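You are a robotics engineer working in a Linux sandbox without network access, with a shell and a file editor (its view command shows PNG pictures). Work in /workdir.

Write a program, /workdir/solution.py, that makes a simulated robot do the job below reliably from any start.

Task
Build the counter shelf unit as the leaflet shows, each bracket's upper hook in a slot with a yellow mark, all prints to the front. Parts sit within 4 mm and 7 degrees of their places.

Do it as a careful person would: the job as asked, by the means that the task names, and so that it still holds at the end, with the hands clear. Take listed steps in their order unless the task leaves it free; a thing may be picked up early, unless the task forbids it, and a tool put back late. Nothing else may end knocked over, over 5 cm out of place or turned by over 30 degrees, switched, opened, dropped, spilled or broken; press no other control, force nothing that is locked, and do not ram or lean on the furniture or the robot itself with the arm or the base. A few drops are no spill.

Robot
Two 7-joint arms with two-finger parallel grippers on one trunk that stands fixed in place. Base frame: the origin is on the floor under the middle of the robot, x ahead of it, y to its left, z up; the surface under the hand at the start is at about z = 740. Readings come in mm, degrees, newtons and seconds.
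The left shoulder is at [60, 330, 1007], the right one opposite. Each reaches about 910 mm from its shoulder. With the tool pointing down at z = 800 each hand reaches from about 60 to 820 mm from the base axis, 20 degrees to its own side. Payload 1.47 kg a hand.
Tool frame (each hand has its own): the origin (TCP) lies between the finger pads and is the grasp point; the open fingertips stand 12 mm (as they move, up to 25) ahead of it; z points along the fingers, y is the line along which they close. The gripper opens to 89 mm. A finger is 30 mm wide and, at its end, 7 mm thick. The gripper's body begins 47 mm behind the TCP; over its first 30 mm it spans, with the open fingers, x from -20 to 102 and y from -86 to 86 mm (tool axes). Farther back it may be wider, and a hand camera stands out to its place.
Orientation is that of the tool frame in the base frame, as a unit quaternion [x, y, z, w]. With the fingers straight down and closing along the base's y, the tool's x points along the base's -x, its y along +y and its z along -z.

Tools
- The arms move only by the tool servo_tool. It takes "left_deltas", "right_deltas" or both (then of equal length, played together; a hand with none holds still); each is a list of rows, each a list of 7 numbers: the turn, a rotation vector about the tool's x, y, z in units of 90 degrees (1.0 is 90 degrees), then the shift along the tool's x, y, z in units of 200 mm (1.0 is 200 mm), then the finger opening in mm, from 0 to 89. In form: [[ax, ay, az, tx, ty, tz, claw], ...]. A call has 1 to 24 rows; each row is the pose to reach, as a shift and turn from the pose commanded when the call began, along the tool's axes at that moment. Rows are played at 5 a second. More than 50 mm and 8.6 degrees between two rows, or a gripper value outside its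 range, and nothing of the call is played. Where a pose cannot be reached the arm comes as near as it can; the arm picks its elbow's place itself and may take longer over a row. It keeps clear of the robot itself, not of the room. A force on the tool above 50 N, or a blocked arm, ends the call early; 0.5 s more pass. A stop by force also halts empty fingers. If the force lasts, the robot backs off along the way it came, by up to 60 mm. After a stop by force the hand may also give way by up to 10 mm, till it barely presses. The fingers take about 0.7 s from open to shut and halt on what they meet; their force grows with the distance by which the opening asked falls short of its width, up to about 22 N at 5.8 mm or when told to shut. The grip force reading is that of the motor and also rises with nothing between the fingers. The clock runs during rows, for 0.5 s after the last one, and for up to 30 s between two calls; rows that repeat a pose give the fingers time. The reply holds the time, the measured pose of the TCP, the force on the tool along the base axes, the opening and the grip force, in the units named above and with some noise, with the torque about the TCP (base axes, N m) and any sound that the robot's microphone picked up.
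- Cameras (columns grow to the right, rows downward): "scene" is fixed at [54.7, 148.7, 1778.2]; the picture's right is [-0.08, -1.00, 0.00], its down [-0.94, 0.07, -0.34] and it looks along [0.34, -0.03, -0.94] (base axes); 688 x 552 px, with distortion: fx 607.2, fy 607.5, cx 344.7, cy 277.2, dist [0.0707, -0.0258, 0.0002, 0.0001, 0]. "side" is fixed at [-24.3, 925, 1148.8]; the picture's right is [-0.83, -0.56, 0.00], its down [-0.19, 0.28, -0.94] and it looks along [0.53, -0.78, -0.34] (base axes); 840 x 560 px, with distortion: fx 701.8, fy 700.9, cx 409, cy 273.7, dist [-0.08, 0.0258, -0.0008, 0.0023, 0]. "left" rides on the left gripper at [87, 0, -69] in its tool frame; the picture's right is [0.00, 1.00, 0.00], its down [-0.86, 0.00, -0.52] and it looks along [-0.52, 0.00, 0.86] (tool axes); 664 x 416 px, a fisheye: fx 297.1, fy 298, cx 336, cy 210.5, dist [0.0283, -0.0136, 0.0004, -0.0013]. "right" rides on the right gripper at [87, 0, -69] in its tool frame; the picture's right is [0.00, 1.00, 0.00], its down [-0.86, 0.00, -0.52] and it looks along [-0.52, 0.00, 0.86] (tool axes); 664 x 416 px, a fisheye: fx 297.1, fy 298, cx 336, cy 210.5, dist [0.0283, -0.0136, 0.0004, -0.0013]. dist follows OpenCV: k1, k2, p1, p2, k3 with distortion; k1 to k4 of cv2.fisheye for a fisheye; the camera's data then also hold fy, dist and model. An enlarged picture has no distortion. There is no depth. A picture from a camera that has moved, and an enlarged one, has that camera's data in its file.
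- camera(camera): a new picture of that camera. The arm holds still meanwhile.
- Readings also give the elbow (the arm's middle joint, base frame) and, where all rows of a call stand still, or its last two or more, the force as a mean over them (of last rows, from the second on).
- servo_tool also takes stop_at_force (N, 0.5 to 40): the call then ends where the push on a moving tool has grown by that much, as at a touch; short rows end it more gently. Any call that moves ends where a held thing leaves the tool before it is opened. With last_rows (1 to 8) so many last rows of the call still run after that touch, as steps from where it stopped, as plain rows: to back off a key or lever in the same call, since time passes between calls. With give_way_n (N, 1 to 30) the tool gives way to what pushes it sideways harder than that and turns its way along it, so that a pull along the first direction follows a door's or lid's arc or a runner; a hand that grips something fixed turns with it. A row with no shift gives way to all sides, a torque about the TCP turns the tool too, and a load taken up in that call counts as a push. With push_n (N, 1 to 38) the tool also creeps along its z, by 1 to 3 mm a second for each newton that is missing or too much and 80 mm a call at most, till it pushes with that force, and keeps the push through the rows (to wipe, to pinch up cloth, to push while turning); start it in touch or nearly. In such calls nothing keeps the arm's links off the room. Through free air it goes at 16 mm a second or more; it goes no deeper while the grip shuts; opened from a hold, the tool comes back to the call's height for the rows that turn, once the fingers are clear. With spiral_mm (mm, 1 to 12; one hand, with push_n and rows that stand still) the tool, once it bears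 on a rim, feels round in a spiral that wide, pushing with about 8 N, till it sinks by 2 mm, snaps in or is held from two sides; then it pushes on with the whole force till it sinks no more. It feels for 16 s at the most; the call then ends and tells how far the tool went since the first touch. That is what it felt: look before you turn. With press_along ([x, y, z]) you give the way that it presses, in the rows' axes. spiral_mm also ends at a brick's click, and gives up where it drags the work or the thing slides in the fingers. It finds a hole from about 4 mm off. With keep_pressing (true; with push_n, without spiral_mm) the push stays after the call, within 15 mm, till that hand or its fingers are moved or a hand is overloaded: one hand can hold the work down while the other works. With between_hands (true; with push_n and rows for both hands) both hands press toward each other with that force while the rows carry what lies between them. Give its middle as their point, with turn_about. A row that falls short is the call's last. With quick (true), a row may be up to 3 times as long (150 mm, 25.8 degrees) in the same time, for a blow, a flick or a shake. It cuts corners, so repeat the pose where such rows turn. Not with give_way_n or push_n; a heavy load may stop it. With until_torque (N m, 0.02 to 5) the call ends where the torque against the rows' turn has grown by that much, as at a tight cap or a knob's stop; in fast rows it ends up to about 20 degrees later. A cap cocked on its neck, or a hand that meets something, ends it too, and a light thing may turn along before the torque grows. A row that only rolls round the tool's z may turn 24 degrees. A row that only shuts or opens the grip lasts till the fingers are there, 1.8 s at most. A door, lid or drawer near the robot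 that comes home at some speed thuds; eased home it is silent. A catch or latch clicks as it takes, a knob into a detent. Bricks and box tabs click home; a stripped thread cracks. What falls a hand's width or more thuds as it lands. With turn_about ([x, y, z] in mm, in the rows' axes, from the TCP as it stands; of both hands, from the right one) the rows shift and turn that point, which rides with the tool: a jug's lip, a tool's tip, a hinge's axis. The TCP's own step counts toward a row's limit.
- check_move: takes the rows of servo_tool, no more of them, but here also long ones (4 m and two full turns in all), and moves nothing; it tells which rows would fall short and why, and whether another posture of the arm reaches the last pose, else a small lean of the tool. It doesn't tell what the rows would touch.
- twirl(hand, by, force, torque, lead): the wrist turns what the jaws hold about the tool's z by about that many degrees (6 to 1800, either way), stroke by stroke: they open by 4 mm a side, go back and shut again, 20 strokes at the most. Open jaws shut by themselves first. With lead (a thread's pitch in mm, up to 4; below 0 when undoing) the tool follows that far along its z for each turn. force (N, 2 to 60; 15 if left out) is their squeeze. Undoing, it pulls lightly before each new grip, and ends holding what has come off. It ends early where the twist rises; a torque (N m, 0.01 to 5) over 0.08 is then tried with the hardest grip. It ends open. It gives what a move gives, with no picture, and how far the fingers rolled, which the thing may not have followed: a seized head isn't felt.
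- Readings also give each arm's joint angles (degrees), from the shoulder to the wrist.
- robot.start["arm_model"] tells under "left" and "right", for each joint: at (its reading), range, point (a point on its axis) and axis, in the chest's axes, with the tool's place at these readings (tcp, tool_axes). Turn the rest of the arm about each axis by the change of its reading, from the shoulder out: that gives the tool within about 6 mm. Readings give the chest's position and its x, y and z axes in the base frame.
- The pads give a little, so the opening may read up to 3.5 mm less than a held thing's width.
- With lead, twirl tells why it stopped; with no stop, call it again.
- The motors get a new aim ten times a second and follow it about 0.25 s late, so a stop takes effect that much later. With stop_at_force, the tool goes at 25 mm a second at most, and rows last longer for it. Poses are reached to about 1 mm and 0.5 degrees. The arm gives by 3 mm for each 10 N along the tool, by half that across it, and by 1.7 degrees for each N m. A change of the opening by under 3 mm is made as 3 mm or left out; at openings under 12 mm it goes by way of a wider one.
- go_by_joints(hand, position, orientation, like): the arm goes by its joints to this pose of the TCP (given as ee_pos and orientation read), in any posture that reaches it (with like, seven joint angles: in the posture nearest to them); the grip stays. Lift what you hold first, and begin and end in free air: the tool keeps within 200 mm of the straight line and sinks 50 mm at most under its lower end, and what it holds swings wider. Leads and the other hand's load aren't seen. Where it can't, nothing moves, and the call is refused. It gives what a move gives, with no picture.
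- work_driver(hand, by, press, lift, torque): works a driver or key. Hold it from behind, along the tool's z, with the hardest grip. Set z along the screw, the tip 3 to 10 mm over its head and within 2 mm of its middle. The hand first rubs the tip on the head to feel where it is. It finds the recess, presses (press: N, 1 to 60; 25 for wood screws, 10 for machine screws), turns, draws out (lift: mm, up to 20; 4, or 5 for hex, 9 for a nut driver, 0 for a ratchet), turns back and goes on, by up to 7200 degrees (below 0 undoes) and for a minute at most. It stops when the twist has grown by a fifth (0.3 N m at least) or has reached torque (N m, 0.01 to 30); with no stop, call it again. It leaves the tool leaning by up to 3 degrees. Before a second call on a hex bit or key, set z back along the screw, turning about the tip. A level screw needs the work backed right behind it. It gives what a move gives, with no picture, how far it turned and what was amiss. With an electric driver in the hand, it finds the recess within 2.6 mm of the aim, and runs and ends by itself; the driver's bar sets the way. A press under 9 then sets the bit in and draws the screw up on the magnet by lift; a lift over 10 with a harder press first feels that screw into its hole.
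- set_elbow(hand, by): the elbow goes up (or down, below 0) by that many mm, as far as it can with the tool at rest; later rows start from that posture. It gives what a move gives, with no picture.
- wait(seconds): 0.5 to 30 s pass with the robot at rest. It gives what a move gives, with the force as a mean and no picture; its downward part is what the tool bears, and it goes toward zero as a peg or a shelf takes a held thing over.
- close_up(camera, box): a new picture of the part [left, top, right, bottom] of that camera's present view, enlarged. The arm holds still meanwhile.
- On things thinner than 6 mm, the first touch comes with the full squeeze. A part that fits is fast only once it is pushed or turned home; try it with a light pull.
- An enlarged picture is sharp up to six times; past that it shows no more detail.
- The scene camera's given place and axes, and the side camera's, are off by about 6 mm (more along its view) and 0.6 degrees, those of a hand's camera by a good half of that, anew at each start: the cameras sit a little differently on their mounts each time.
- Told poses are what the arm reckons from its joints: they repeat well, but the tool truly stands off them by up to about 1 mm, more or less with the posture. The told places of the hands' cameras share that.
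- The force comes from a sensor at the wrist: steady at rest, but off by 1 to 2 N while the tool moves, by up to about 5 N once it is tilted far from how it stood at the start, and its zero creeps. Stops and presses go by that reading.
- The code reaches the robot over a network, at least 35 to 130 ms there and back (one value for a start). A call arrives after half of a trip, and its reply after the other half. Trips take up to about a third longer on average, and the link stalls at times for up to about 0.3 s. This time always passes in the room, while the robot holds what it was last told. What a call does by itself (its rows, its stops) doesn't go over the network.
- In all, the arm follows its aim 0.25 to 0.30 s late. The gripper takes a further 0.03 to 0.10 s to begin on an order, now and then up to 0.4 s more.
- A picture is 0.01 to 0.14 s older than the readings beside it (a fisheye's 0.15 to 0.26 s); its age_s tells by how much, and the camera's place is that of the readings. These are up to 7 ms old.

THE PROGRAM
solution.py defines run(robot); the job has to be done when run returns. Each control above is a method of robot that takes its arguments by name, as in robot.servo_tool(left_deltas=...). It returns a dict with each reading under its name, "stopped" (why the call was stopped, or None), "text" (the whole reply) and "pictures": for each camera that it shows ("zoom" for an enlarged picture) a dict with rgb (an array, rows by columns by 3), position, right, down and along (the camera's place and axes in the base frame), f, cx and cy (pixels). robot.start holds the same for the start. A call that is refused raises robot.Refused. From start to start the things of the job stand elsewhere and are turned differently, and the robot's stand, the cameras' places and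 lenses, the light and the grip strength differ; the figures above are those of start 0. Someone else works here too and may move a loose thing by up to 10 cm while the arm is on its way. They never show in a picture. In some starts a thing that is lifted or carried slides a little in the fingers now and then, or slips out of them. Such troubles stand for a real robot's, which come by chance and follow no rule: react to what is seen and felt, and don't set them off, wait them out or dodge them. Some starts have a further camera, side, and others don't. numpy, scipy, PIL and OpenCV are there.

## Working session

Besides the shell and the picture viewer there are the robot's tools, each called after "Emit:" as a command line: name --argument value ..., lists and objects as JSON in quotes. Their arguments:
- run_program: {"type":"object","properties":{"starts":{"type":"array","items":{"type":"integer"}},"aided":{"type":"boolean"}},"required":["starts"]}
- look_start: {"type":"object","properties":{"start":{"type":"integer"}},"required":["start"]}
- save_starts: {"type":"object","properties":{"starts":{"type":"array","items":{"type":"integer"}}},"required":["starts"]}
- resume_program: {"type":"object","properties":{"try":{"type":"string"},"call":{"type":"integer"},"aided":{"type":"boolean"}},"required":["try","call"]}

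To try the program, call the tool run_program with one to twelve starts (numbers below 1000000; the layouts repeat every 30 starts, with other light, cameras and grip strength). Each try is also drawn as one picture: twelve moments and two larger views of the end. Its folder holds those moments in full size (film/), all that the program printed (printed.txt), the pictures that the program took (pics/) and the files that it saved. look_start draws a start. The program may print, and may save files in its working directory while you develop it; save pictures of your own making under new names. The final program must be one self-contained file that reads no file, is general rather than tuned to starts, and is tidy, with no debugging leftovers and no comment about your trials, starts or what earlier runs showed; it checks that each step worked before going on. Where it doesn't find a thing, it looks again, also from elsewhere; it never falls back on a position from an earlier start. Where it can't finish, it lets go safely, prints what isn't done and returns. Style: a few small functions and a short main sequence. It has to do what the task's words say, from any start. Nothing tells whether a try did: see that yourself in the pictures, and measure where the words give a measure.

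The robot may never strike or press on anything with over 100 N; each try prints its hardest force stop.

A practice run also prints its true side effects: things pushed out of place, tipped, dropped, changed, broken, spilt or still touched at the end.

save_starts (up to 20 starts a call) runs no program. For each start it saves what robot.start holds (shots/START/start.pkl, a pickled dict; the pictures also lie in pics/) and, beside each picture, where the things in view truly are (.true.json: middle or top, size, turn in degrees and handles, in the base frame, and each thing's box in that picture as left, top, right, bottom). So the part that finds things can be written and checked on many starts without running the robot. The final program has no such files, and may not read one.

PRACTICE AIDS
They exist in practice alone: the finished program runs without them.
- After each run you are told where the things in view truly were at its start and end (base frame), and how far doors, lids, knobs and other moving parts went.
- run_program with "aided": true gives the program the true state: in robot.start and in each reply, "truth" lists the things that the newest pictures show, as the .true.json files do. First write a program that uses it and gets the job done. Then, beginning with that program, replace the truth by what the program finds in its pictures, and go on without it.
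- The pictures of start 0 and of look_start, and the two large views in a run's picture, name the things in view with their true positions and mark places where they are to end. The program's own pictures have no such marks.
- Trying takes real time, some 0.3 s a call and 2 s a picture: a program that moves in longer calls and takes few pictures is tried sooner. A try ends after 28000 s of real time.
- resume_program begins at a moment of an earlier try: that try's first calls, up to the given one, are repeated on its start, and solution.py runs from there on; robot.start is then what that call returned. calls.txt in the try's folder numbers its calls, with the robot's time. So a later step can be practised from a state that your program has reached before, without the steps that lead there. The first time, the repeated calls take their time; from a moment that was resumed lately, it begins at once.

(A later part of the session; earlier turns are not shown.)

```bash
cd /workdir && cat src/f_find.py
```

```text
# ---------------------------------------------------------------- finding parts on the table

PARTS = {"shelf": 2, "panel": 2, "fence": 3, "divider": 4, "bracket": 4, "header": 1, "upright": 2}
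RACKS = {"plate rack": 1, "small rack": 1, "holder": 1}
TINTS = {"base": (-1.5, 0, 1), "upright": (-1.5, 0, 0.7), "shelf": (-6, 0, 6.3), "header": (-2, 3, -1), "fence": (-1, 3, -2),
         "panel": (-1, 0, 2), "divider": (-2, 0, 2), "bracket": (1.5, -2.5, 1), **dict.fromkeys(RACKS, (3, 0, -3))}

# How parts rest: length and width of a level section, its heights over the table, the part's pose under its middle
STANCES = {
    "base": [(240, 18, [41], pose())],
    "upright": [(21, 21, [70, 100, 150, 200, 225], pose())],
    "shelf": [(223, 92, [15], pose())],
    "fence": [(190, 3, [33], pose(z=6))],
    "panel": [(187, 3, [100], pose(z=6))],
    "divider": [(66, 3, [41], pose(z=4))],
    "bracket": [(82, 3, [44], pose(46.4, 0, 46))],
    "header": [(240, 4, [70], pose(z=2)), (240, 55, [15], pose(0, 44, 12, rx=90)), (240, 55, [15], pose(0, -44, 12, rx=-90))],
    "plate rack": [(300, 210, [18], pose())], "small rack": [(252, 115, [22], pose())], "holder": [(244, 50, [18], pose())],
}


def likeness(view, kind):
    """For each pixel, how much more of a part's colour it has than the table, up to 1, and how well it is lit."""
    table = view.project(np.mgrid[230:850:15, -450:520:15, TABLE:TABLE + 1].reshape(3, -1).T).astype(int)
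    shown = np.zeros(view.rgb.shape[:2], np.uint8)
    shown[tuple(table.clip(0, np.subtract(shown.shape[::-1], 1)).T[::-1])] = 1
    colours = np.log(view.rgb + 0.1 * np.median(view.rgb) + 2)
    colours -= np.median(colours[shown * uncovered(view, []) > 0], 0)
    light = (0.1 + cv2.blur(np.float32(colours[..., 0] > -0.5), (65, 65))) ** 3
    return np.tanh(colours @ np.float32(TINTS[kind])).clip(-0.1), light


def uncovered(view, things):
    """A mask of the picture without its rim, the fingers and the things."""
    mask, lens = np.zeros(view.rgb.shape[:2], np.uint8), view.picture
    cv2.circle(mask[4:-4, 4:-4], (int(lens["cx"]), int(lens["cy"])), int(1.07 * lens["f"]), 1, -1)
    for place, boxes in [*view.blocks[:-1], *((t.pose, t.shape.boxes) for t in things)]:
        for low, high in boxes:
            spots = view.project(apply(place, skin([(low - 2, high + 2)], 30)))
            cv2.fillConvexPoly(mask, cv2.convexHull(np.int32(spots)), 0)
    return mask


class Atlas:
    """Survey pictures thrown onto level planes, where whatever has that height coincides in all of them."""

    CELL, HALF, MIDDLE = 3.0, 210, (530, 90)

    def __init__(self, views, kind, masked=()):
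        self.layers = []
        for view in views:
            like, light = likeness(view, kind)
            weight = light * uncovered(view, masked)
            self.layers.append((view, np.dstack([like * weight, weight])))

    def plane(self, height):
        """How much each spot at a height over the table looks like the part.  Near views count most."""
        steps = np.arange(-self.HALF, self.HALF) * self.CELL
        x, y = np.meshgrid(steps + self.MIDDLE[0], steps + self.MIDDLE[1])
        points, total = np.dstack([x, y, np.full_like(x, TABLE + height)]), np.float32([0, 0.2])
        for view, layer in self.layers:
            far = np.float32(norm(points - view.camera()[:3, 3], axis=-1, keepdims=True))
            total = total + view.sample(layer, view.project(points)) * (500 / far.clip(380)) ** 4
        return total[..., 0] / total[..., 1]

    def guesses(self, length, width, heights, count):
        """The frames on the table in which a rectangle of the part's colour stands out most, with scores."""
        tint = np.mean([self.plane(height) for height in heights], 0)
        found = []
        for yaw in np.arange(0, 180, max(2, 500 // length)):
            turn = cv2.getRotationMatrix2D((self.HALF, self.HALF), float(yaw), 1)
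            score = standing_out(cv2.warpAffine(tint, turn, tint.shape), round(length / self.CELL), round(width / self.CELL))
            for row, column in np.argwhere((score == cv2.dilate(score, np.ones((7, 7)))) & (score > 0.06)):
                place = pose(*self.MIDDLE, TABLE, rz=yaw)
                place[:3, 3] = apply(place, [(column - self.HALF) * self.CELL, (row - self.HALF) * self.CELL, 0])
                if 205 < place[0, 3] < 900 and -420 < place[1, 3] < 620:
                    found.append((score[row, column], place))
        best = []
        for score, place in sorted(found, key=lambda f: -f[0]):
            if len(best) < count and all(np.any(np.abs(apply(inv(b), place[:3, 3])[:2]) > (length / 2 + 8, width / 2 + 12))
                                         for _, b in best):
                best.append((score, place))
        return best


def standing_out(image, length, width):
    """By how much a rectangle about each pixel exceeds its four borders."""
    third = cv2.blur(image, (length // 3 | 1, width | 1))
    thirds = [np.roll(third, k * (length // 3), 1) for k in (-1, 0, 1)]
    side, end = cv2.blur(image, (length | 1, 3)), cv2.blur(image, (3, width | 1))
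    borders = [np.roll(side, s * (width // 2 + 3), 0) for s in SIDES] + [np.roll(end, s * (length // 2 + 3), 1) for s in SIDES]
    worst = np.max([np.minimum(*pair) for pair in itertools.combinations(borders, 2)] if width > 6 else borders, 0)
    return (np.mean(thirds, 0) + np.min(thirds, 0) - np.mean(borders, 0) - worst) / 2


def hiders(thing, things):
    """What may hide a thing: all the others, but for another guess at the same thing."""
    return [t for t in things if t.kind != thing.kind or norm(t.middle() - thing.middle()) > 12]


def at_rest(thing):
    """Whether a thing stands or lies on the table in one of its usual ways."""
    return any(norm(thing.pose[2, :3] - stance[2, :3]) < 0.13 and abs(thing.pose[2, 3] - TABLE - stance[2, 3]) < 6
               for *_, stance in STANCES.get(thing.kind, ()))


def leeway(thing, shift, turn):
    """How far off a loose thing may be, in its own axes."""
    if not at_rest(thing):
        size = np.diff(thing.shape.bounds, axis=0)[0]
        return np.r_[shift, shift, shift, np.minimum(np.degrees(2 * shift / np.sqrt(size @ size - size ** 2)), 3 * shift)]
    upward = np.abs(thing.pose[2, :3]) > 0.8
    rise, lean = {"header": (5, 3), "panel": (0.7, (2.5, 0.3, 1)), "fence": (0.7, (1.5, 0.3, 1)),
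                  "divider": (0.7, (1.5, 0.4, 1)), "bracket": (0.7, (1.5, 0.7, 1))}.get(thing.kind, (0.7, 0.3))
    return np.r_[np.where(upward, rise, shift), np.where(upward, turn, lean)]


def nearest_views(views, thing, count):
    points = apply(thing.pose, skin([thing.shape.bounds], 40))
    return sorted(views, key=lambda v: -v.sees(points, []).mean() ** 2 / norm(v.camera()[:3, 3] - thing.middle()))[:count]


def overlap(a, b):
    """Whether the middle of either thing lies within the other."""
    return any(gaps(apply(inv(t.pose), [u.middle()]), t.shape.bounds[None])[0] < 8 for t, u in ((a, b), (b, a)))


def rivals(a, b):
    """Whether two things cannot both be there."""
    return overlap(a, b) and (a.kind == b.kind or at_rest(a) and at_rest(b) and (a.kind in RACKS) == (b.kind in RACKS))


def best_apart(found, count, known):
    """Of things with their merits, the best few that are good enough and lie clear of each other and of those known."""
    chosen = []
    for merit, thing in sorted(found, key=lambda f: -f[0]):
        if merit > 0.5 and not any(rivals(thing, other) for other in known + chosen):
            chosen.append(thing)
            thing.merit = merit  #D
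    return chosen[:count]


def find_resting(views, kind, count, known):
    """Things of a kind that rest in the usual way, with their merits; the search goes on until so many are sure."""
    atlas, found = Atlas(views, kind), []
    guesses = [(rank, score, place, stance) for *section, stance in STANCES[kind]
               for rank, (score, place) in enumerate(atlas.guesses(*section, count + 14))]
    for rank, score, place, stance in sorted(guesses, key=lambda g: g[0]):
        if rank > count + 1 and len(best_apart([f for f in found if f[0] > 0.6], count, known)) == count:
            break
        for turn in range(0, 360, {"upright": 45, "base": 180, "shelf": 180, "bracket": 180, "header": 180}.get(kind, 360)):
            guess = Thing(kind, place @ pose(rz=turn) @ stance)
            if not any(rivals(guess, other) for other in known):
                spread = leeway(guess, 7, 12) if kind == "upright" else leeway(guess, 4, 2)
                thing = fit(guess, nearest_views(views, guess, 5), hiders(guess, known), spread)
                found.append((thing.match + 0.5 * score, thing))
    return found


@functools.cache
def stencil(kind):
    """Points on a part's middle plane, from its middle: the first half on the part, the second half just round it."""
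    low, high = SHAPES[kind].bounds
    flat = np.arange(3) != (high - low).argmin()
    points = RANDOM.uniform(low - 10, high + 10, (4000, 3))
    gap = gaps(points[:, flat], SHAPES[kind].boxes[..., flat])
    return (np.vstack([points[(gap < -0.5) & (gap > -18)][:90], points[(gap > 3) & (gap < 10)][:90]]) - (low + high) / 2) * flat


def climb(score, middles, turns):
    """Improve many poses by small random steps, and drop the worst of them as it goes.  Gives them best first."""
    merit, count = score(middles, turns), len(middles)
    for stage in range(150):
        size = RANDOM.choice([0.15, 0.4, 1.0], (len(merit), 1)) * 0.99 ** stage
        moved = middles + RANDOM.normal(size=middles.shape) * 14 * size
        turned = Rotation.from_rotvec(RANDOM.normal(size=middles.shape) * 0.45 * size).as_matrix() @ turns
        tried = score(moved, turned)
        better = tried > merit
        middles[better], turns[better], merit[better] = moved[better], turned[better], tried[better]
        keep = np.argsort(-merit)[:int(count * 0.985 ** stage)]
        middles, turns, merit = middles[keep], turns[keep], merit[keep]
    return zip(merit, middles, turns)


def stray_guesses(atlas, earlier, kind, relief, count):
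    """Poses, resting anyhow on the known things, in which a part's colour is new since the earlier atlas; with scores."""
    step, points = np.array([atlas.CELL, atlas.CELL, 6.0]), stencil(kind)
    corner = np.r_[np.subtract(atlas.MIDDLE, atlas.HALF * atlas.CELL), TABLE]
    volume = np.dstack([np.float16(atlas.plane(h) - earlier.plane(h).clip(0)).T for h in np.arange(48) * step[2]])

    def score(middles, turns):
        spots = points @ turns.transpose(0, 2, 1) + middles[:, None]
        cells = np.int16((spots - corner) / step + 0.5).clip(0, np.subtract(volume.shape, 1))
        on, beside = np.split(np.float32(volume[cells[..., 0], cells[..., 1], cells[..., 2]]), 2, 1)
        body = spots[:, :len(points) // 2]
        hover = relief.headroom(body[:, ::2])[1].min(1) - np.ptp(SHAPES[kind].bounds, axis=0).min() / 2
        unlikely = 0.006 * hover.clip(0) + 0.02 * (TABLE - body[..., 2].min(1)).clip(0) + (middles[:, 0] < 210)
        return on.mean(1) - 0.5 * on.std(1) - 0.6 * beside.mean(1) - unlikely

    spots = RANDOM.uniform((210, -420, TABLE), (900, 620, TABLE + 280), (400000, 3))
    odds = np.float64(volume[tuple(np.int16((spots - corner) / step).T)]).clip(0.02) ** 3
    odds *= np.exp(-np.abs(relief.headroom(spots)[1]) / 40)
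    best = []
    for merit, middle, turn in climb(score, RANDOM.choice(spots, 3000, p=odds / odds.sum()), Rotation.random(3000, RANDOM).as_matrix()):
        guess = Thing(kind, frame(middle, turn.T) @ pose(*-SHAPES[kind].bounds.mean(0)))
        if len(best) < count and all(distance(guess, other) > 18 for _, other in best):
            best.append((merit, guess))
    return best


def distance(a, b):
    """How far apart the bounds of two things lie, whichever way round they are."""
    return norm(a.corners()[:, None] - b.corners(), axis=-1).min(1).max()


def flips(kind):
    """The turns that bring a part nearly onto itself; those of the first half keep its top up."""
    middle = pose(*SHAPES[kind].bounds.mean(0))
    axis = pose(-87.5, 0, -6, ry=10.8) if kind == "bracket" else middle
    return [axis @ pose(rx=over) @ inv(axis) @ middle @ pose(rz=turn) @ inv(middle)
            for over in (0, 180) for turn in range(0, 360, 90 if kind == "upright" else 180)]


def face(thing):
    """Points on a part's middle plane."""
    return apply(thing.pose, np.split(stencil(thing.kind), 2)[0] + thing.shape.bounds.mean(0))


def sunk(thing, others):
    """A penalty for a pose that reaches into the table, or into a rack otherwise than by its slot."""
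    points = apply(thing.pose, thing.shape.edges[:, 0])
    racks = [t for t in others if t.kind in RACKS and not at_rest(thing)]
    buried = sum(np.mean(gaps(apply(inv(t.pose), points.clip((0, -np.inf, TABLE + 8))), t.shape.boxes) < -3) for t in racks)
    return 0.03 * max(0, TABLE - 2 - np.percentile(points[:, 2], 15)) + 0.4 * buried


def credit(thing, views, others):
    """How well the views bear out a fitted part, by its edges and by how much of it shows in its colour."""
    points = face(thing)
    seen = np.array([view.sees(points, others) for view in views])
    colours = np.log(np.vstack([view.sample(view.rgb, view.project(points[None])) for view in views]) + 6)
    tinted = np.where(seen, np.tanh(colours @ TINTS[thing.kind] - 0.5).clip(0), 0.2 * seen.any(0))
    return thing.match + 0.35 * tinted.mean() - sunk(thing, others)


def locate(thing, views, others, spread):
    """Fit a part where it is expected, or much farther off if the views clearly say so."""
    best = fit(thing, views, others, spread)
    for wider in (5, 10, 10):
        far = fit(thing, views, others, np.multiply(spread, wider))
        best = far if credit(far, views, others) > credit(best, views, others) + 0.06 else best
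        if best.match > FOUND + 0.05:
            break
    return best


def puzzle_out(part, views, others, rounds):
    """The pose of a part that lies anyhow, by fits from a guess that is lowered, turned over and jolted at random."""
    middle, places = pose(*part.shape.bounds.mean(0)), [pose(z=-drop) @ part.pose for drop in (0, 12, 24)]
    part = Thing(part.kind, part.pose)
    for jolt in np.minimum(range(rounds), 1):
        fits = [fit(guess, views, others, leeway(guess, 7, 3)) for guess in (Thing(part.kind, place) for place in places)]
        part = max([part, *fits], key=lambda t: credit(t, views, others))
        places = [part.pose @ flip @ middle @ pose(*jolt * RANDOM.normal(size=6) * leeway(part, 7, 3)) @ inv(middle)
                  for flip in flips(part.kind)]
    return part


def find_strays(views, kind, count, known, outset):
    """Things of a kind that lie anyhow, with their merits.  The outset is the views and things from before the work."""
    def atlas(views, things):
        tint = unit(np.array(TINTS[kind]))
        return Atlas(views, kind, [t for t in things if t.kind == "leaflet" or unit(np.array(TINTS[t.kind])) @ tint > 0.7])

    relief, found = Relief(known, apply(pose(550, 100), rim(450, 800, 0))[:, 0], TABLE, None), []
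    for score, guess in stray_guesses(atlas(views, known), atlas(*outset), kind, relief, count + 7):
        thing = puzzle_out(guess, nearest_views(views, guess, 5), known, 2)
        found.append((thing.match + 0.6 * score - 0.13 - sunk(thing, known), thing))
        print("   stray", kind, "%.2f %.2f" % (score, thing.match), guess.middle().round(), thing.middle().round())  #D
    return found


def find_leaflet(views, base, known):
    seeds = [pose(base.middle()[0] + x, base.middle()[1] + y, TABLE, rz=-90) for x in (130, 180, 230) for y in (-70, 0, 70)]
    views = sorted(views, key=lambda v: norm(v.camera()[:3, 3] - seeds[4][:3, 3]))[:3]
    return max((fit(Thing("leaflet", seed), views, known, (25, 20, 1, 0.3, 0.3, 3)) for seed in seeds), key=lambda t: t.match)


# The face that carries a print or marks: its points along the part, across it, and half the part's thickness
FACES = {"fence": (np.arange(-92, 92, 0.7), np.arange(18, 28.5, 0.7), 1.5),
         "header": (np.arange(-110, 110, 0.7), np.arange(25, 65, 0.7), 2.0),
         "upright": (np.arange(50, 225, 0.7), np.arange(-8, 8.1, 0.7), 10.0)}


def face_colours(thing, view, others):
    """The log colours of a thing's front in a picture, and which of them show."""
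    along, across, half = FACES[thing.kind]
    x, z = np.meshgrid(along, across)[::-1 if thing.kind == "upright" else 1]
    points = apply(thing.pose, np.dstack([x, np.full_like(x, -half), z]))
    seen = view.sees(points.reshape(-1, 3), [thing, *others]).reshape(x.shape)
    facing = unit(thing.middle() - view.camera()[:3, 3]) @ thing.pose[:3, 1]
    colours = cv2.GaussianBlur(view.sample(view.rgb, view.project(points)), (0, 0), 1.3)
    return np.log(colours + 0.05 * np.median(view.rgb) + 2), seen & (facing > 0.2)


def printed(thing, views, others):
    """Above zero if the pictures show a print or marks where the thing should have them, below if they show none."""
    strengths = []
    for view in views if thing.kind in FACES else ():
        colours, seen = face_colours(thing, view, others)
        if seen.mean() > 0.4:
            strengths.append(np.percentile(norm(colours - cv2.blur(colours, (35, 1)), axis=-1)[seen], 90))
    return 1.5 * np.clip(np.mean(strengths) - 0.26, -0.2, 0.2) if strengths else 0.0


def yellowness(post, views, others):
    """How yellow the front of an upright shows round each slot."""
    marks = [post.marks]
    for colours, seen in (face_colours(post, view, others) for view in views):
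        yellow = colours @ [0.5, 0.5, -1]
        yellow = (yellow - np.median(yellow)) * seen
        marks.append([np.percentile(yellow[:, np.abs(FACES["upright"][0] - z) < 9], 85) for z in SLOTS])
    return np.max(marks, 0)
```

```bash
cd /workdir && cat src/g_bench.py
```

```text
# ---------------------------------------------------------------- the bench

SURVEY = [(380, -300, 0), (610, -280, 0), (600, -30, 0), (380, -50, 0), (170, -170, 60),
          (380, 460, 0), (610, 430, 0), (610, 170, 0), (380, 200, 0), (170, 130, -60)]
NEAR_EDGE = np.array([(0, -400, 0), (0, 400, 0)])
GAZES = np.array([pose(rz=side) @ pose(rx=roll) @ tool_pose((0, 0, 0), 0, lean)
                  for side in range(0, 360, 20) for lean in range(-40, 71, 10) for roll in (-30, -15, 0, 15, 30)])


class Bench:
    """The hands, and what is known of the things before them."""

    def __init__(self, robot):
        self.hands = [Hand(robot, "left"), Hand(robot, "right")]
        self.hands[0].mate, self.hands[1].mate = self.hands[::-1]
        self.loose, self.built, self.fixed = [], [], []
        self.area, self.floor, self.outset = NEAR_EDGE, TABLE + POST_TOP, None

    def things(self):
        return self.loose + self.built + self.fixed

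    def holder(self):
        return next((hand for hand in self.hands if hand.load), None)

    def missing(self, counts):
        """How many things of each kind are not accounted for."""
        there = [t.kind for t in self.things() + [hand.load for hand in self.hands if hand.load]]
        return {kind: count - there.count(kind) for kind, count in counts.items() if count > there.count(kind)}

    def relief(self, hand=None, without=None):
        """What a hand has to keep clear of; that takes in the other hand while it holds something."""
        afloat = apply(hand.mate.pose, hand.mate.points()) if hand and hand.mate.load else None
        return Relief([t for t in self.things() if t is not without], self.area, self.floor, afloat)

    def travel(self, hand, goal):
        """Bring a hand through free air to a pose, or as near as it gets; by way of home if its posture hinders it."""
        fresh = goal is hand.home
        for _ in range(2):
            path = route(hand, goal, self.relief(hand))
            sure = len(path) < 4 or hand.can_follow(path)
            if not sure and not fresh:
                self.park(hand)
                path, fresh = route(hand, goal, self.relief(hand)), True
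                sure = hand.can_follow(path)
            arrived = hand.play(path) if sure else hand.pick_way(path)
            if hand.stopped:
                raise Trouble("the hand was stopped on its way")
            hand.raise_elbow()
            if arrived:
                break
            print("   short", hand.name, vector(inv(goal) @ hand.pose).round(), hand.joints)  #D

    def withdraw(self, hand, way, least=0):
        """Draw a hand back in a straight line until it is clear."""
        poses = [pose(*way * (least + more)) @ hand.pose for more in range(0, 200, 10)]
        merit = crowding(hand, poses, hand.points(), self.relief(hand)).clip(1) + 5 * (strain(hand, poses) > 1)
        hand.move(poses[merit.argmin()], 5, stop_at_force=12)

    def park(self, hand):
        if norm(vector(inv(hand.home) @ hand.pose)) > 10:
            self.travel(hand, hand.home)
            self.unwind(hand)

    def unwind(self, hand):
        """Get an arm that has wound itself up back into its usual posture, by stages if need be."""
        for attempt in range(200):
            off = np.subtract(hand.POSTURE, hand.joints)
            if np.abs(off).max() < (10 if attempt else 75):
                break
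            joints = hand.joints + off * (RANDOM.choice([0, 0.3, 0.6, 1], 7) if attempt % 3 else 1)
            path = np.array([hand.reckon(stage) for stage in np.linspace(hand.joints, joints, 20)])
            aloft = gaps(path[2:, :3, 3], box((150, 650), 800, (1060, 1550))[None]).max() < 0
            if aloft and not crowding(hand, path[2:], hand.points(), self.relief(hand)).any():
                print("  unwind", hand.name, hand.joints, joints.round())  #D
                hand.swing(joints)

    def retreat(self):
        """Draw both hands back from whatever they are at and park them, an empty one first."""
        hands = sorted(self.hands, key=lambda hand: (bool(hand.load), -hand.pose[2, 3]))
        for hand in hands:
            self.withdraw(hand, -hand.pose[:3, 2] if hand.mate.load else UP)
        for hand in hands:
            self.park(hand)

    def go(self, hand, goal):
        """Travel, with the other hand out of the way."""
        self.park(hand.mate)
        self.travel(hand, goal)

    def overview(self, shift=0.0):
        """Pictures of the table from above, each taken by the free hand that gets there more easily."""
        views = []
        for x, y, side in SURVEY:
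            goal = tool_pose((x - abs(shift) / 2, y + shift, 1160), side, 25)
            hand = min(self.hands, key=lambda h: (bool(h.load), -h.side * y))
            if hand.side * y > 0 or strain(hand, goal)[0] < 0.9:
                hand.claw = 89.0
                self.go(hand, goal)
                views.append(hand.look())
        return views

    def gaze(self, hand, target, azimuth, slope, side=None, mate_path=None):
        """An easy pose whose camera sees a point from about the given direction, or None."""
        relief, points = self.relief(), hand.points()
        for steeper, far in sorted(itertools.product((0, 10, 20, 30), (280, 340, 410, 480)), key=lambda c: 8 * c[0] + c[1]):
            back = (pose(rz=azimuth) @ pose(ry=-min(slope + steeper, 88)))[:3, 0]
            sight = -back @ GAZES[:, :3, :3] @ CAMERA[:3, :3]
            framed = (np.abs(sight[:, 0]) < 0.45) & (sight[:, 1] > -0.4) & (sight[:, 1] < 0.03) & (sight[:, 2] > 0)
            poses, sight = GAZES[framed], sight[framed]
            poses[:, :3, 3] = target + far * back - poses[:, :3, :3] @ CAMERA[:3, 3]
            turn, effort = poses[:, :3, 0] @ (hand.pose if side is None else pose(rz=side))[:3, 0], strain(hand, poses)
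            cost = 2 * effort + (3 if side is not None else 0.5) * (1 - turn) + poses[:, 2, 2] - 6 * sight[:, 2]
            good = (effort < 0.8) & (np.abs(hand.posture(poses)[4]) < 160)
            good &= arm_gap(hand, poses, hand.mate.home if mate_path is None else mate_path) > 240
            best = poses[good][np.argsort(cost[good])[:25]]
            best = best[crowding(hand, best, points, relief) == 0] if len(best) else best
            if len(best):
                return best[0]
        return None

    def close_ups(self, thing):
        """Close-ups of a thing by the nearer free hand: from its two sides, and a third if it does not rest as usual."""
        hand = min(self.hands, key=lambda h: (bool(h.load), norm(thing.middle() - h.shoulder) - 60 * h.side))
        count, margin, share = (2, 0, 0.15) if at_rest(thing) else (3, 15, 0.5)
        goals = (self.gaze(hand, thing.middle(), heading(thing.pose[:3, 1]) + turn, slope)
                 for slope in (50, 72) for turn in (20, 200, -70, 110, -30, 150))
        distinct = {goal.tobytes(): goal for goal in goals if goal is not None}.values()
        others, views = hiders(thing, self.things()), []
        for goal in sorted(distinct, key=lambda goal: -min(hand.view(goal).sees(face(thing), others).mean(), share))[:count]:
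            self.go(hand, goal)
            views.append(hand.look(thing.corners(margin)))
        if not views:
            raise Lost(f"the {thing.kind} cannot be looked at")
        return views

    def peer(self, hand, thing, focus, asides=(45, 80)):
        """Close-ups of a thing near some points, from either side of where the hand is, without turning it."""
        start, relief, points = hand.pose, self.relief(hand), hand.points()
        along = unit(np.cross(UP - 0.3 * start[:3, 2], start[:3, 1]))
        axes = np.transpose([along, start[:3, 1], np.cross(start[:3, 1], along)])
        edges = apply(thing.pose, thing.shape.edges.mean(1))
        edges = edges[np.all((edges > focus.min(0) - 1) & (edges < focus.max(0) + 1), 1)][::3]

        def merit(tool):
            view = hand.view(tool)
            seen = view.sees(edges, [thing, *hiders(thing, self.things())]).mean()
            return seen / norm(view.camera()[:3, 3] - focus.mean(0)) / (1 + norm(tool[:3, 3] - start[:3, 3]) / 300)

        views = []
        for side in SIDES:
            shifts = itertools.product((-130, -65, 0, 65), np.multiply(asides, side), (0, 40, 90))
            poses = np.array([pose(*axes @ shift) @ start for shift in shifts])
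            poses = poses[(strain(hand, poses) < 1) & (crowding(hand, poses, points, relief) <= 1)]
            self.travel(hand, max(poses, key=merit, default=start))
            views.append(hand.look(focus))
        self.travel(hand, start)
        return views

    def post_watcher(self, hand, path):
        """Bring the other hand to where it sees, from the side of one finger, what a hand holds along a path."""
        watcher, loads = hand.mate, [Thing(hand.load.kind, tool @ hand.load.pose) for tool in path]
        target = np.mean([load.middle() for load in loads], 0)

        def merit(tool):
            view = watcher.view(tool)
            seen = [view.sees(apply(load.pose, load.shape.edges[::5, 0]), [load, *self.things()]).mean() for load in loads]
            ray = view.camera()[:3, 3] - target
            return np.mean(seen) * (0.3 + abs(unit(ray) @ hand.pose[:3, 1])) / np.sqrt(norm(ray))

        azimuths = heading(hand.pose[:3, 1]) + np.array([-65, -45, -22, 0, 22, 45, 65]) + RANDOM.uniform(-8, 8)
        poses = [self.gaze(watcher, target, azimuth, 30, mate_path=path) for azimuth in (*azimuths, *azimuths + 180)]
        poses = [tool for tool in poses if tool is not None]
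        if poses:
            self.travel(watcher, max(poses, key=merit))


def find_base(views):
    """The base, or None.  It is judged by each picture alone, since the cameras' seats may not be known yet."""
    def merit(base):
        return np.mean([fit(base, [view], [], leeway(base, 4, 2)).match for view in nearest_views(views, base, 5)])

    best = sorted(find_resting(views, "base", 1, []), key=lambda found: -found[0])[:5]
    score, base = max(((merit(base), base) for _, base in best), key=lambda found: found[0], default=(0, None))
    return base if score > FOUND else None


def follow_base(bench, views):
    """If the base has been moved, so has whatever is built on it."""
    base, posts = bench.built[0], bench.built[1:3]
    if bench.built[3:] and all(fit(post, nearest_views(views, post, 5), hiders(post, bench.built), leeway(post, 1, 1)).match > FOUND
                               for post in posts):
        return
    found = fit(base, nearest_views(views, base, 5), bench.built[1:], leeway(base, 4, 2))
    if found.match < FOUND and (guess := find_base(views)) and distance(guess, base) < 180:
        move = guess.pose @ inv(base.pose)
        riders = [Thing(t.kind, move @ t.pose) for t in bench.built[1:]]
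        found = fit(guess, nearest_views(views, guess, 5), riders, leeway(guess, 2, 1))
    if found.match > FOUND and distance(found, base) > 4:
        move = found.pose @ inv(base.pose)
        for thing in bench.built:
            thing.pose = move @ thing.pose


def count_parts(bench, views, seat):
    """Keep the loose things that the views still show and look for the rest; once work is on at a seat, anywhere."""
    follow_base(bench, views)
    for thing in list(bench.loose):
        found = fit(thing, nearest_views(views, thing, 5), hiders(thing, bench.things()), leeway(thing, 2, 1))
        if not thing.match or found.match < 0.38 or distance(found, thing) > 6:
            bench.loose.remove(thing)
            print("   gone", thing.kind, found.match, distance(found, thing))  #D
    for kind, count in bench.missing({**RACKS, **PARTS}).items():
        found = find_resting(views, kind, count, bench.things())
        if seat and kind in PARTS:
            found += find_strays(views, kind, count, bench.things(), bench.outset)
        if seat and kind == seat.kind:
            part = seat.seen(nearest_views(views, seat.filled(), 5), bench.things())
            found += [(part.match + 0.1, part)]
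        bench.loose += best_apart(found, count, bench.loose + bench.built)
    bench.area = np.vstack([bench.area, *(t.corners() for t in bench.built + bench.loose if t.kind not in RACKS)])
    bench.floor = TABLE + POST_TOP * ("upright" in bench.missing(PARTS))
    print([(t.kind[:3], round(t.match, 2), *t.middle().round().astype(int).tolist()) for t in bench.things()], bench.missing(PARTS))  #D


def look_round(bench, views, seat=None):
    """Count the parts, with more pictures from other places as long as any are missing."""
    for shift in np.array([0, 70, -70]) + (RANDOM.uniform(-25, 25) if seat else 0):
        if shift or not views:
            views += bench.overview(shift)
        count_parts(bench, views, seat)
        if not bench.missing(PARTS):
            break


def seat_camera(bench, hand, views):
    """Learn how a camera sits on its hand by looking at the base from all round."""
    base = Thing("base", bench.built[0].pose)
    views = [view for view in views if view.hand is hand and view.sees(base.corners(), []).all()]
    away = heading(base.middle() - hand.shoulder)
    for spin, azimuth in ((-130, -150), (-45, -100), (45, 100), (130, 150)):
        goal = bench.gaze(hand, base.middle(), away + azimuth, 65, away + spin)
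        if goal is not None:
            bench.go(hand, goal)
            views.append(hand.look(base.corners()))
    calibrate(hand, base, views, bench.loose)
    bench.built[0].pose = base.pose


def take_stock(bench):
    """Find the base, the leaflet and every part: roughly at first, and anew once the cameras' seats are known."""
    for hand in bench.hands:
        hand.shift((0, 0, 1130 - hand.pose[2, 3]))
    views = []
    for shift in (0, 70, -70):
        views += bench.overview(shift)
        if base := find_base(views):
            break
    else:
        raise Trouble("the base is not to be seen")
    bench.built = [base]
    count_parts(bench, views, None)
    bench.fixed = [find_leaflet(views, base, bench.things())]
    for hand in bench.hands:
        seat_camera(bench, hand, views)
    bench.loose, bench.area = [], NEAR_EDGE
    look_round(bench, views)
    bench.fixed = [find_leaflet(views, base, bench.built + bench.loose)]
    bench.outset = views[:len(SURVEY)], [Thing(t.kind, t.pose) for t in bench.things()]
```

```bash
cd /workdir && cat src/h_grasp.py
```

```text
# ---------------------------------------------------------------- grasps and seats

class Grasp:
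    """Fingers that straddle a part from a point on its border, their lowest corner that deep.

    They may come at it rolled about their width; the part then swings into line as they shut."""

    def __init__(self, border, depth, side, lean, width, play, cost=0.0, roll=0):
        tip = border @ tool_pose((0, 0, 15 * abs(np.sin(np.radians(lean))) - depth), side, lean)
        self.pose, self.depth, self.width = tip @ pose(z=-fingertip(width)), depth, width
        self.aim = tip @ pose(z=-depth / 2, rx=roll) @ pose(z=depth / 2 - fingertip(width))
        self.wedge = depth * abs(np.sin(np.radians(roll)))
        self.claw, self.cost = min(round(width + play + self.wedge), 89), cost + abs(lean) / 25 + abs(roll) / 15


@functools.cache
def grasps_from_above(kind):
    """The grasps with which a part is best set into its place."""
    top = SHAPES[kind].bounds[1, 2]
    if kind == "upright":
        return [Grasp(pose(z=top), 48, side, lean, 34 if side % 180 else 20, 26, 0.5 * bool(side % 180))
                for side in (0, 90, 180, 270) for lean in range(-30, 61, 10)]
    if kind == "shelf":
        return [Grasp(pose(0, y, 30), 14, side, lean, 80, 9, -y / 20)
                for y in (0, -8, -15) for side in (90, 270) for lean in range(-20, 21, 5)]
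    depths, middle, shifts, steepest = {
        "fence": ([13], 0, (0, 20, 45), 20), "divider": ([19], 0, (0, 10), 40), "bracket": ([20], -48, (0, 12), 40),
        "panel": ([38, 29, 20, 14], 0, (0, 20, 40, 55, 66), 45), "header": ([38], 0, (0, 20, 40, 60), 40)}[kind]
    return sound(kind, [Grasp(pose(middle + x, 0, top), depth, side, lean, 4 if kind == "header" else 3, 13 if depths[0] < 25 else 20,
                              abs(x) / 25 + (depths[0] - depth) / 6)
                        for depth in depths for x in {*shifts, *np.negative(shifts)} for side in (0, 180)
                        for lean in range(-steepest, steepest + 1, 5)])


@functools.cache
def grasps_anyhow(kind):
    """Further grasps for a part that lies down: across its width, and round any stretch of its border."""
    if kind == "shelf":
        return []
    if kind == "upright":
        return [Grasp(pose(z=z, rz=turn) @ pose(y=-10, rx=90), 19, side, lean, 20 if turn % 180 else 34, 20, abs(z - 116) / 60, roll)
                for z in (70, 116, 160) for turn in range(0, 360, 90) for side in (90, 270)
                for lean in (-30, 0, 30) for roll in (-25, 0, 25)]
    (x0, y0, z0), (x1, y1, z1) = SHAPES[kind].boxes[0] if kind == "header" else SHAPES[kind].bounds
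    middle, half, thick = pose((x0 + x1) / 2, 0, (z0 + z1) / 2), np.array([x1 - x0, z1 - z0]) / 2, y1 - y0
    grasps = []
    for edge in range(4):
        length, reach = half if edge % 2 == 0 else half[::-1]
        axes = middle @ pose(ry=90 * edge)
        outline = apply(inv(axes), SHAPES[kind].edges[:, 0])
        for x in np.linspace(12 - length, length - 12, int(length / 8) + 1) if reach < 36 else ():
            across = outline[np.abs(outline[:, 0] - x) < 15, 2]
            centre, width = axes @ pose(x, 0, (across.min() + across.max()) / 2), round(np.ptp(across), 1)
            grasps += [Grasp(centre @ pose(rz=over) @ pose(y=y0, rx=90), thick, 0, 0, width, 12, abs(x) / 60 + abs(2 * reach - width) / 8)
                       for over in (0, 180)]
        for x, depth, side, lean, roll in itertools.product(np.linspace(-length, length, int(length / 15) + 2), (14, 26), (0, 180),
                                                           (-45, -20, 0, 20, 45), (-45, -25, 0, 25, 45)):
            grasps.append(Grasp(axes @ pose(x, 0, reach), depth, side, lean, thick, 14, abs(x) / 90 + (26 - depth) / 12, roll))
    return sound(kind, grasps)


def sound(kind, grasps):
    """Those grasps in which the pads get a good hold and the rest of the hand stays clear of the part."""
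    body = skin(SHAPES[kind].boxes, 5)
    return [grasp for grasp in grasps if purchase(kind, inv(grasp.pose)) > 200
            and gaps(apply(inv(grasp.aim), body), np.vstack([BODY, finger_boxes(grasp.claw)])).min() > 3]


@functools.cache
def face_points(kind):
    return skin(SHAPES[kind].boxes, 3)


def purchase(kind, load):
    """About how many square mm of a part, given in the tool's frame, lie between the pads."""
    x, _, z = apply(load, face_points(kind)).T
    return 4 * np.sum((np.abs(x) < 15) & (np.abs(z - 7) < 18.5))


def symmetries(kind):
    """The ways round in which a part is just the same."""
    return flips(kind) if kind in ("panel", "divider") else [np.eye(4)]


class Seat:
    """A part's place: a pose over one carrier or between two.

    The way in lists x, y, z and cant from that pose: where the hand waits, the mouth, any corners, and the end.
    It ends a little below home, to be felt, or above it if the part is to slide down the rest by itself."""

    SPREADS = {"base": (1.5, 1.5, 0.8, 0.1, 0.1, 0.4), "upright": (1.2, 1.2, 0.8, 0.5, 0.5, 1.2), "shelf": (2, 2, 2, 1.5, 0.6, 0.7),
               "panel": (1.5, 1.5, 3, 0.6, 0.6, 0.5), "header": (2, 2, 3, 1.5, 1, 0.6), "bracket": (1.5, 1.5, 3, 2, 2, 3),
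               "fence": (2, 1.5, 3, 2, 1, 0.6), "divider": (2, 1.5, 3, 2, 2, 1.5)}

    def __init__(self, name, carriers, offset, way, height=0.0):
        self.name, self.kind, self.carriers, self.offset, self.height = name, name.split()[-1], carriers, offset, height
        self.way, self.part = np.array(way, float), None
        self.end = np.array([0, 0, max(way[-1][2], 0), 0])

    def pose(self):
        points = [apply(t.pose, (0, 0, self.height)) for t in self.carriers]
        along = points[1] - points[0] if len(points) > 1 else self.carriers[0].pose[:3, 0]
        return pose(*np.mean(points, 0), rz=heading(along)) @ self.offset

    def filled(self):
        return Thing(self.kind, self.pose())

    def seen(self, views, things):
        """The part in the seat as the views show it, with no match at all if it is not home."""
        found = fit(self.filled(), views, hiders(self.filled(), things), self.SPREADS[self.kind])
        note(self.filled(), found, views, "seated")  #D
        found.match *= bool(np.all(np.abs(vector(inv(self.pose()) @ found.pose)) < (6, 4, 4, 6, 4, 4)))
        return found

    def tool(self, load, stop):
        """The tool's pose that brings a load, given in the tool's frame, to a stop on the way."""
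        return self.pose() @ pose(*stop[:3], ry=stop[3]) @ inv(load)

    def reached(self, hand):
        """The shift from the seat at which the hand holds its load."""
        return apply(inv(self.pose()), hand.held()[0].pose[:3, 3])

    def nudge(self, hand, by, step, force):
        """Shift the load along the seat's axes; False if it meets something."""
        return hand.shift(self.pose()[:3, :3] @ by, step, stop_at_force=force)

    def focus(self, carrier):
        """The corners of the space in which the part meets a carrier."""
        if carrier.kind == "upright":
            return apply(carrier.pose, list(itertools.product((-25, 25), (-25, 25), (self.height - 50, self.height + 15))))
        return self.filled().corners(25)


# ---------------------------------------------------------------- choosing hands and grasps

def burden(hand, poses, claw, relief):
    """The cost of holding the hand at these poses: high if it only just can, infinite if it cannot."""
    if (effort := strain(hand, poses).max()) > 1.08 or (tight := crowding(hand, poses, bare_hand(claw), relief).max()) == 4:
        return np.inf
    spin, broken = np.abs(hand.posture(poses)[4]).max(), crowding(hand, poses, bare_hand(claw, 45), relief).max()
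    offsets = [vector(inv(bad) @ poses[0]) for bad in hand.shunned]
    shun = sum(5 * np.exp(-norm(off / [90, 90, 90, 20, 20, 20]) ** 2) + 5 * np.exp(-norm(off[:3] / 15) ** 2) for off in offsets)
    return 3 * effort ** 3 + (0, 0.2, 1.5, 9, 9)[broken] + max(0, spin - 150) / 30 + shun + 20 * (effort > 1 or tight == 3)


def taking_cost(hand, part, grasp, relief):
    tool = part.pose @ grasp.aim
    if tool[2, 2] > -0.1:
        return np.inf
    sag = (norm((part.middle() - tool[:3, 3])[:2]) / 45) ** 3 * (part.kind == "upright")
    ledge = 2 * max(0, -relief.headroom(apply(tool, bare_hand(grasp.claw, -1)))[1].min()) ** 1.5 if grasp.depth < 10 else 0
    way = [tool, tool @ pose(z=-30), tool @ pose(z=-70), pose(z=70) @ tool]
    return grasp.cost + sag + ledge + burden(hand, way, grasp.claw, relief)


def setting_cost(hand, seat, load, claw, relief):
    """The cost of setting a load, given in the tool's frame, and that load named the better way round for it."""
    def cost(named):
        poses = [seat.tool(named, stop) for stop in (seat.end, *seat.way[:-1], (0, 0, 45, 0))]
        return burden(hand, poses, claw, relief) if poses[0][2, 2] < 0.1 else np.inf

    return min(((cost(load @ turn), load @ turn) for turn in symmetries(seat.kind)), key=lambda option: option[0])


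def settings(bench, seat):
    """For each hand, the grasps from above with which it can set a part, cheapest first."""
    relief = bench.relief()
    costs = {hand: [(setting_cost(hand, seat, inv(grasp.pose), grasp.claw, relief)[0], grasp) for grasp in grasps_from_above(seat.kind)]
             for hand in bench.hands}
    return {hand: sorted((c for c in options if c[0] < np.inf), key=lambda c: c[0] + c[1].cost) for hand, options in costs.items()}


def takeovers(kind, load, claw, options):
    """Of grasps with their costs, those that leave room for a hand that holds the load; with the load named to suit."""
    giver = np.vstack([BODY, finger_boxes(claw)])
    for (cost, grasp), turn in itertools.product(options, symmetries(kind)):
        tool = load @ turn @ grasp.pose
        if tool[2, 2] < 0.53 and norm(tool[:3, 3]) > 30:
            passes = (pose(z=ahead) @ tool @ pose(z=-back) for ahead, back in ((0, 0), (0, 25), (0, 55), (25, 0), (55, 0)))
            if all(gaps(apply(place, bare_hand(grasp.claw, -1)), giver).min() > 5 for place in passes):
                yield cost + grasp.cost, grasp, load @ turn


def meeting(giver, tool, claw, relief):
    """An easy pose for the giver, at which the other hand can come to a pose in the giver's frame; None if there is none."""
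    poses = np.tile(np.eye(4), (4000, 1, 1))
    poses[:, :3, :3], poses[:, :3, 3] = Rotation.random(4000, RANDOM).as_matrix(), RANDOM.uniform((330, -90, 1000), (540, 90, 1200), (4000, 3))
    arms = (giver, poses), (giver.mate, poses @ tool), (giver.mate, poses @ tool @ pose(z=-130))
    costs = sum(strain(hand, path) + (np.abs(hand.posture(path)[4]) / 150) ** 4 + 0.5 * path[:, 2, 2] for hand, path in arms)
    heels = [(path @ pose(z=-247))[:, 1, 3] for _, path in arms]
    for k in np.argsort(costs + 9 * (giver.side * (heels[0] - heels[1]) < 200))[:60]:
        if all(strain(hand, path[k])[0] < 0.8 and not crowding(hand, path[k], points, relief)[0]
               for (hand, path), points in zip(arms, (giver.points(), *[np.vstack([bare_hand(claw), 2 * LIMB])] * 2))):
            return poses[k]
    return None


def onward_cost(hand, seat, grasp, relief, options):
    """The cost of getting a part from a grasp into its seat: directly, or by way of the other hand."""
    load = inv(grasp.pose)
    twice = 8 if grasps_anyhow(seat.kind) else np.inf
    handed = next(takeovers(seat.kind, load, grasp.claw, options[hand.mate][:150]), (twice,))[0] + 4
    return min(handed, setting_cost(hand, seat, load, grasp.claw, relief)[0] + 2)


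def choose(bench, seat):
    """The part, hand and grasp that get a seat filled most easily.  A part that has fallen goes first."""
    options, plans, whole = settings(bench, seat), [], bench.relief()
    if not any(options.values()):
        raise Trouble(f"the place of the {seat.name} is out of reach")
    for part in sorted((t for t in bench.loose if t.kind == seat.kind), key=at_rest):
        relief, extra = bench.relief(without=part), 30 * at_rest(part)
        plans += [(extra + cost + taking_cost(hand, part, grasp, relief), part, hand, grasp)
                  for hand in bench.hands for cost, grasp in options[hand]]
        if min((plan[0] for plan in plans), default=np.inf) > extra + 12:
            takes = [(taking_cost(hand, part, grasp, relief), hand, grasp)
                     for hand in bench.hands for grasp in grasps_from_above(seat.kind) + grasps_anyhow(seat.kind)]
            plans += [(extra + cost + onward_cost(hand, seat, grasp, whole, options), part, hand, grasp)
                      for cost, hand, grasp in sorted(takes, key=lambda take: take[0])[:25] if cost < np.inf]
    cost, *plan = min(plans, key=lambda plan: plan[0], default=(np.inf,))
    if cost == np.inf:
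        raise Lost(f"no {seat.kind} is within reach")
    print(" plan", plan[1].name, round(cost, 1), vector(plan[2].pose), plan[2].claw, plan[2].wedge)  #D
    return plan


def slides(part, relief):
    """The level shifts that are open to a plate that lies down, shortest first, each with the pose in which it then lies flat."""
    normal, middle, points = part.pose[:3, 1] * np.sign(part.pose[2, 1]), part.middle(), face(part)
    flat = pose(*middle, *unit(np.cross(normal, UP)) * np.degrees(np.arccos(min(normal[2], 1)))) @ pose(*-middle) @ part.pose
    shifts = np.array([[far * pose(rz=way)[:3, 0] for way in range(0, 360, 15)] for far in range(0, 220, 5)])
    tracks = points + (shifts - np.multiply.outer(shifts @ normal / normal[2], UP))[:, :, None]
    hits = (relief.headroom(tracks.clip((0, -np.inf, TABLE)))[0] < -2.5).sum(-1)
    free = np.logical_and.accumulate(hits <= hits[0] + 1) & (middle[0] + shifts[..., 0] > relief.brink + 15)
    points, core = face(Thing(part.kind, flat)), middle + skin([box(8, 8, 0)])
    for shift in shifts[2::2][free[2::2]]:
        ground = middle[2] - relief.headroom(core + shift)[0].max()
        if middle[2] - relief.headroom(points + shift)[0].min() < ground + 2:
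            yield shift, Thing(part.kind, pose(*shift[:2], ground + 1.5 - middle[2]) @ flat)


def overhang(part, x, relief):
    """How far a spot along a plate that lies down is beyond whatever bears the plate."""
    points = face(part)
    room, along = relief.headroom(points)[0], (points - part.middle()) @ part.pose[:3, 0]
    borne = along[room < max(room.min(), 1.5) + 3]
    return max(0, borne.min() + 8 - x, x + 8 - borne.max())


def choose_press(bench, part, outcome, shift, relief):
    """The cost, hand and tool pose with which shut fingertips draw a plate along most easily."""
    length, plans = np.ptp(part.shape.bounds[:, 0]), []
    for hand, x, side, lean in itertools.product(bench.hands, length * np.linspace(-0.35, 0.35, 7), range(0, 360, 90), (-25, 0, 25)):
        cost = abs(x) / 30 + (overhang(part, x, relief) + overhang(outcome, x, relief)) / 4
        press = Grasp(pose(*part.middle() + x * part.pose[:3, 0] + 4 * UP), 0, heading(part.pose[:3, 0]) + side, lean, 0, 0, cost)
        poses = [pose(*share * shift + up * UP) @ press.pose for share, up in ((0, 0), (0, 60), (0.3, 0), (0.6, 0), (1, 0), (1, 60))]
        plans.append((press.cost + burden(hand, poses, 0, relief), hand, press.pose))
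    return min(plans, key=lambda plan: plan[0])


def choose_slide(bench, part):
    """For a fallen plate that is hard to grip where it lies: hand, tool pose, shift and outcome of a slide that helps; or None."""
    def gripping(thing, grasps):
        return min(taking_cost(hand, thing, grasp, relief) for hand in bench.hands for grasp in grasps)

    if at_rest(part) or part.kind in ("upright", "shelf") or abs(part.pose[2, 1]) < 0.65:
        return None
    relief, grasps, plan = bench.relief(without=part), grasps_anyhow(part.kind), None
    flatwise = [g for g in grasps if abs(g.aim[1, 2]) > 0.7 and g.depth < 20 and np.abs(g.aim[:3, 0]).max() > 0.99]
    best = gripping(part, grasps + grasps_from_above(part.kind)) - 7
    for shift, outcome in slides(part, relief):
        if norm(shift) / 30 < best and (cost := norm(shift) / 30 + gripping(outcome, flatwise)) < best:
            effort, *press = choose_press(bench, part, outcome, shift, relief)
            if cost + effort / 4 < best:
                best, plan = cost + effort / 4, (*press, shift, outcome.pose)
    print(" slide", round(best, 1), plan and (plan[0].name, vector(plan[1]), plan[2], vector(plan[3])))  #D
    return plan


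def choose_takeover(bench, giver, seat):
    """A grasp for the other hand to set the part with or to give it back with, the load named to suit, and the meeting; or None."""
    options, relief = settings(bench, seat), bench.relief()

    def with_return():
        for grasp in sorted((g for g in grasps_anyhow(seat.kind) + grasps_from_above(seat.kind) if not g.wedge), key=lambda g: g.cost):
            for _, _, load in takeovers(seat.kind, giver.load.pose, giver.grasp.claw, [(0, grasp)]):
                if onward_cost(giver.mate, seat, grasp, relief, options) < 12:
                    yield 0, grasp, load

    for _, grasp, load in itertools.chain(takeovers(seat.kind, giver.load.pose, giver.grasp.claw, options[giver.mate]), with_return()):
        place = meeting(giver, load @ grasp.pose, grasp.claw, relief)
        if place is not None:
            return grasp, load, place
    return None
```

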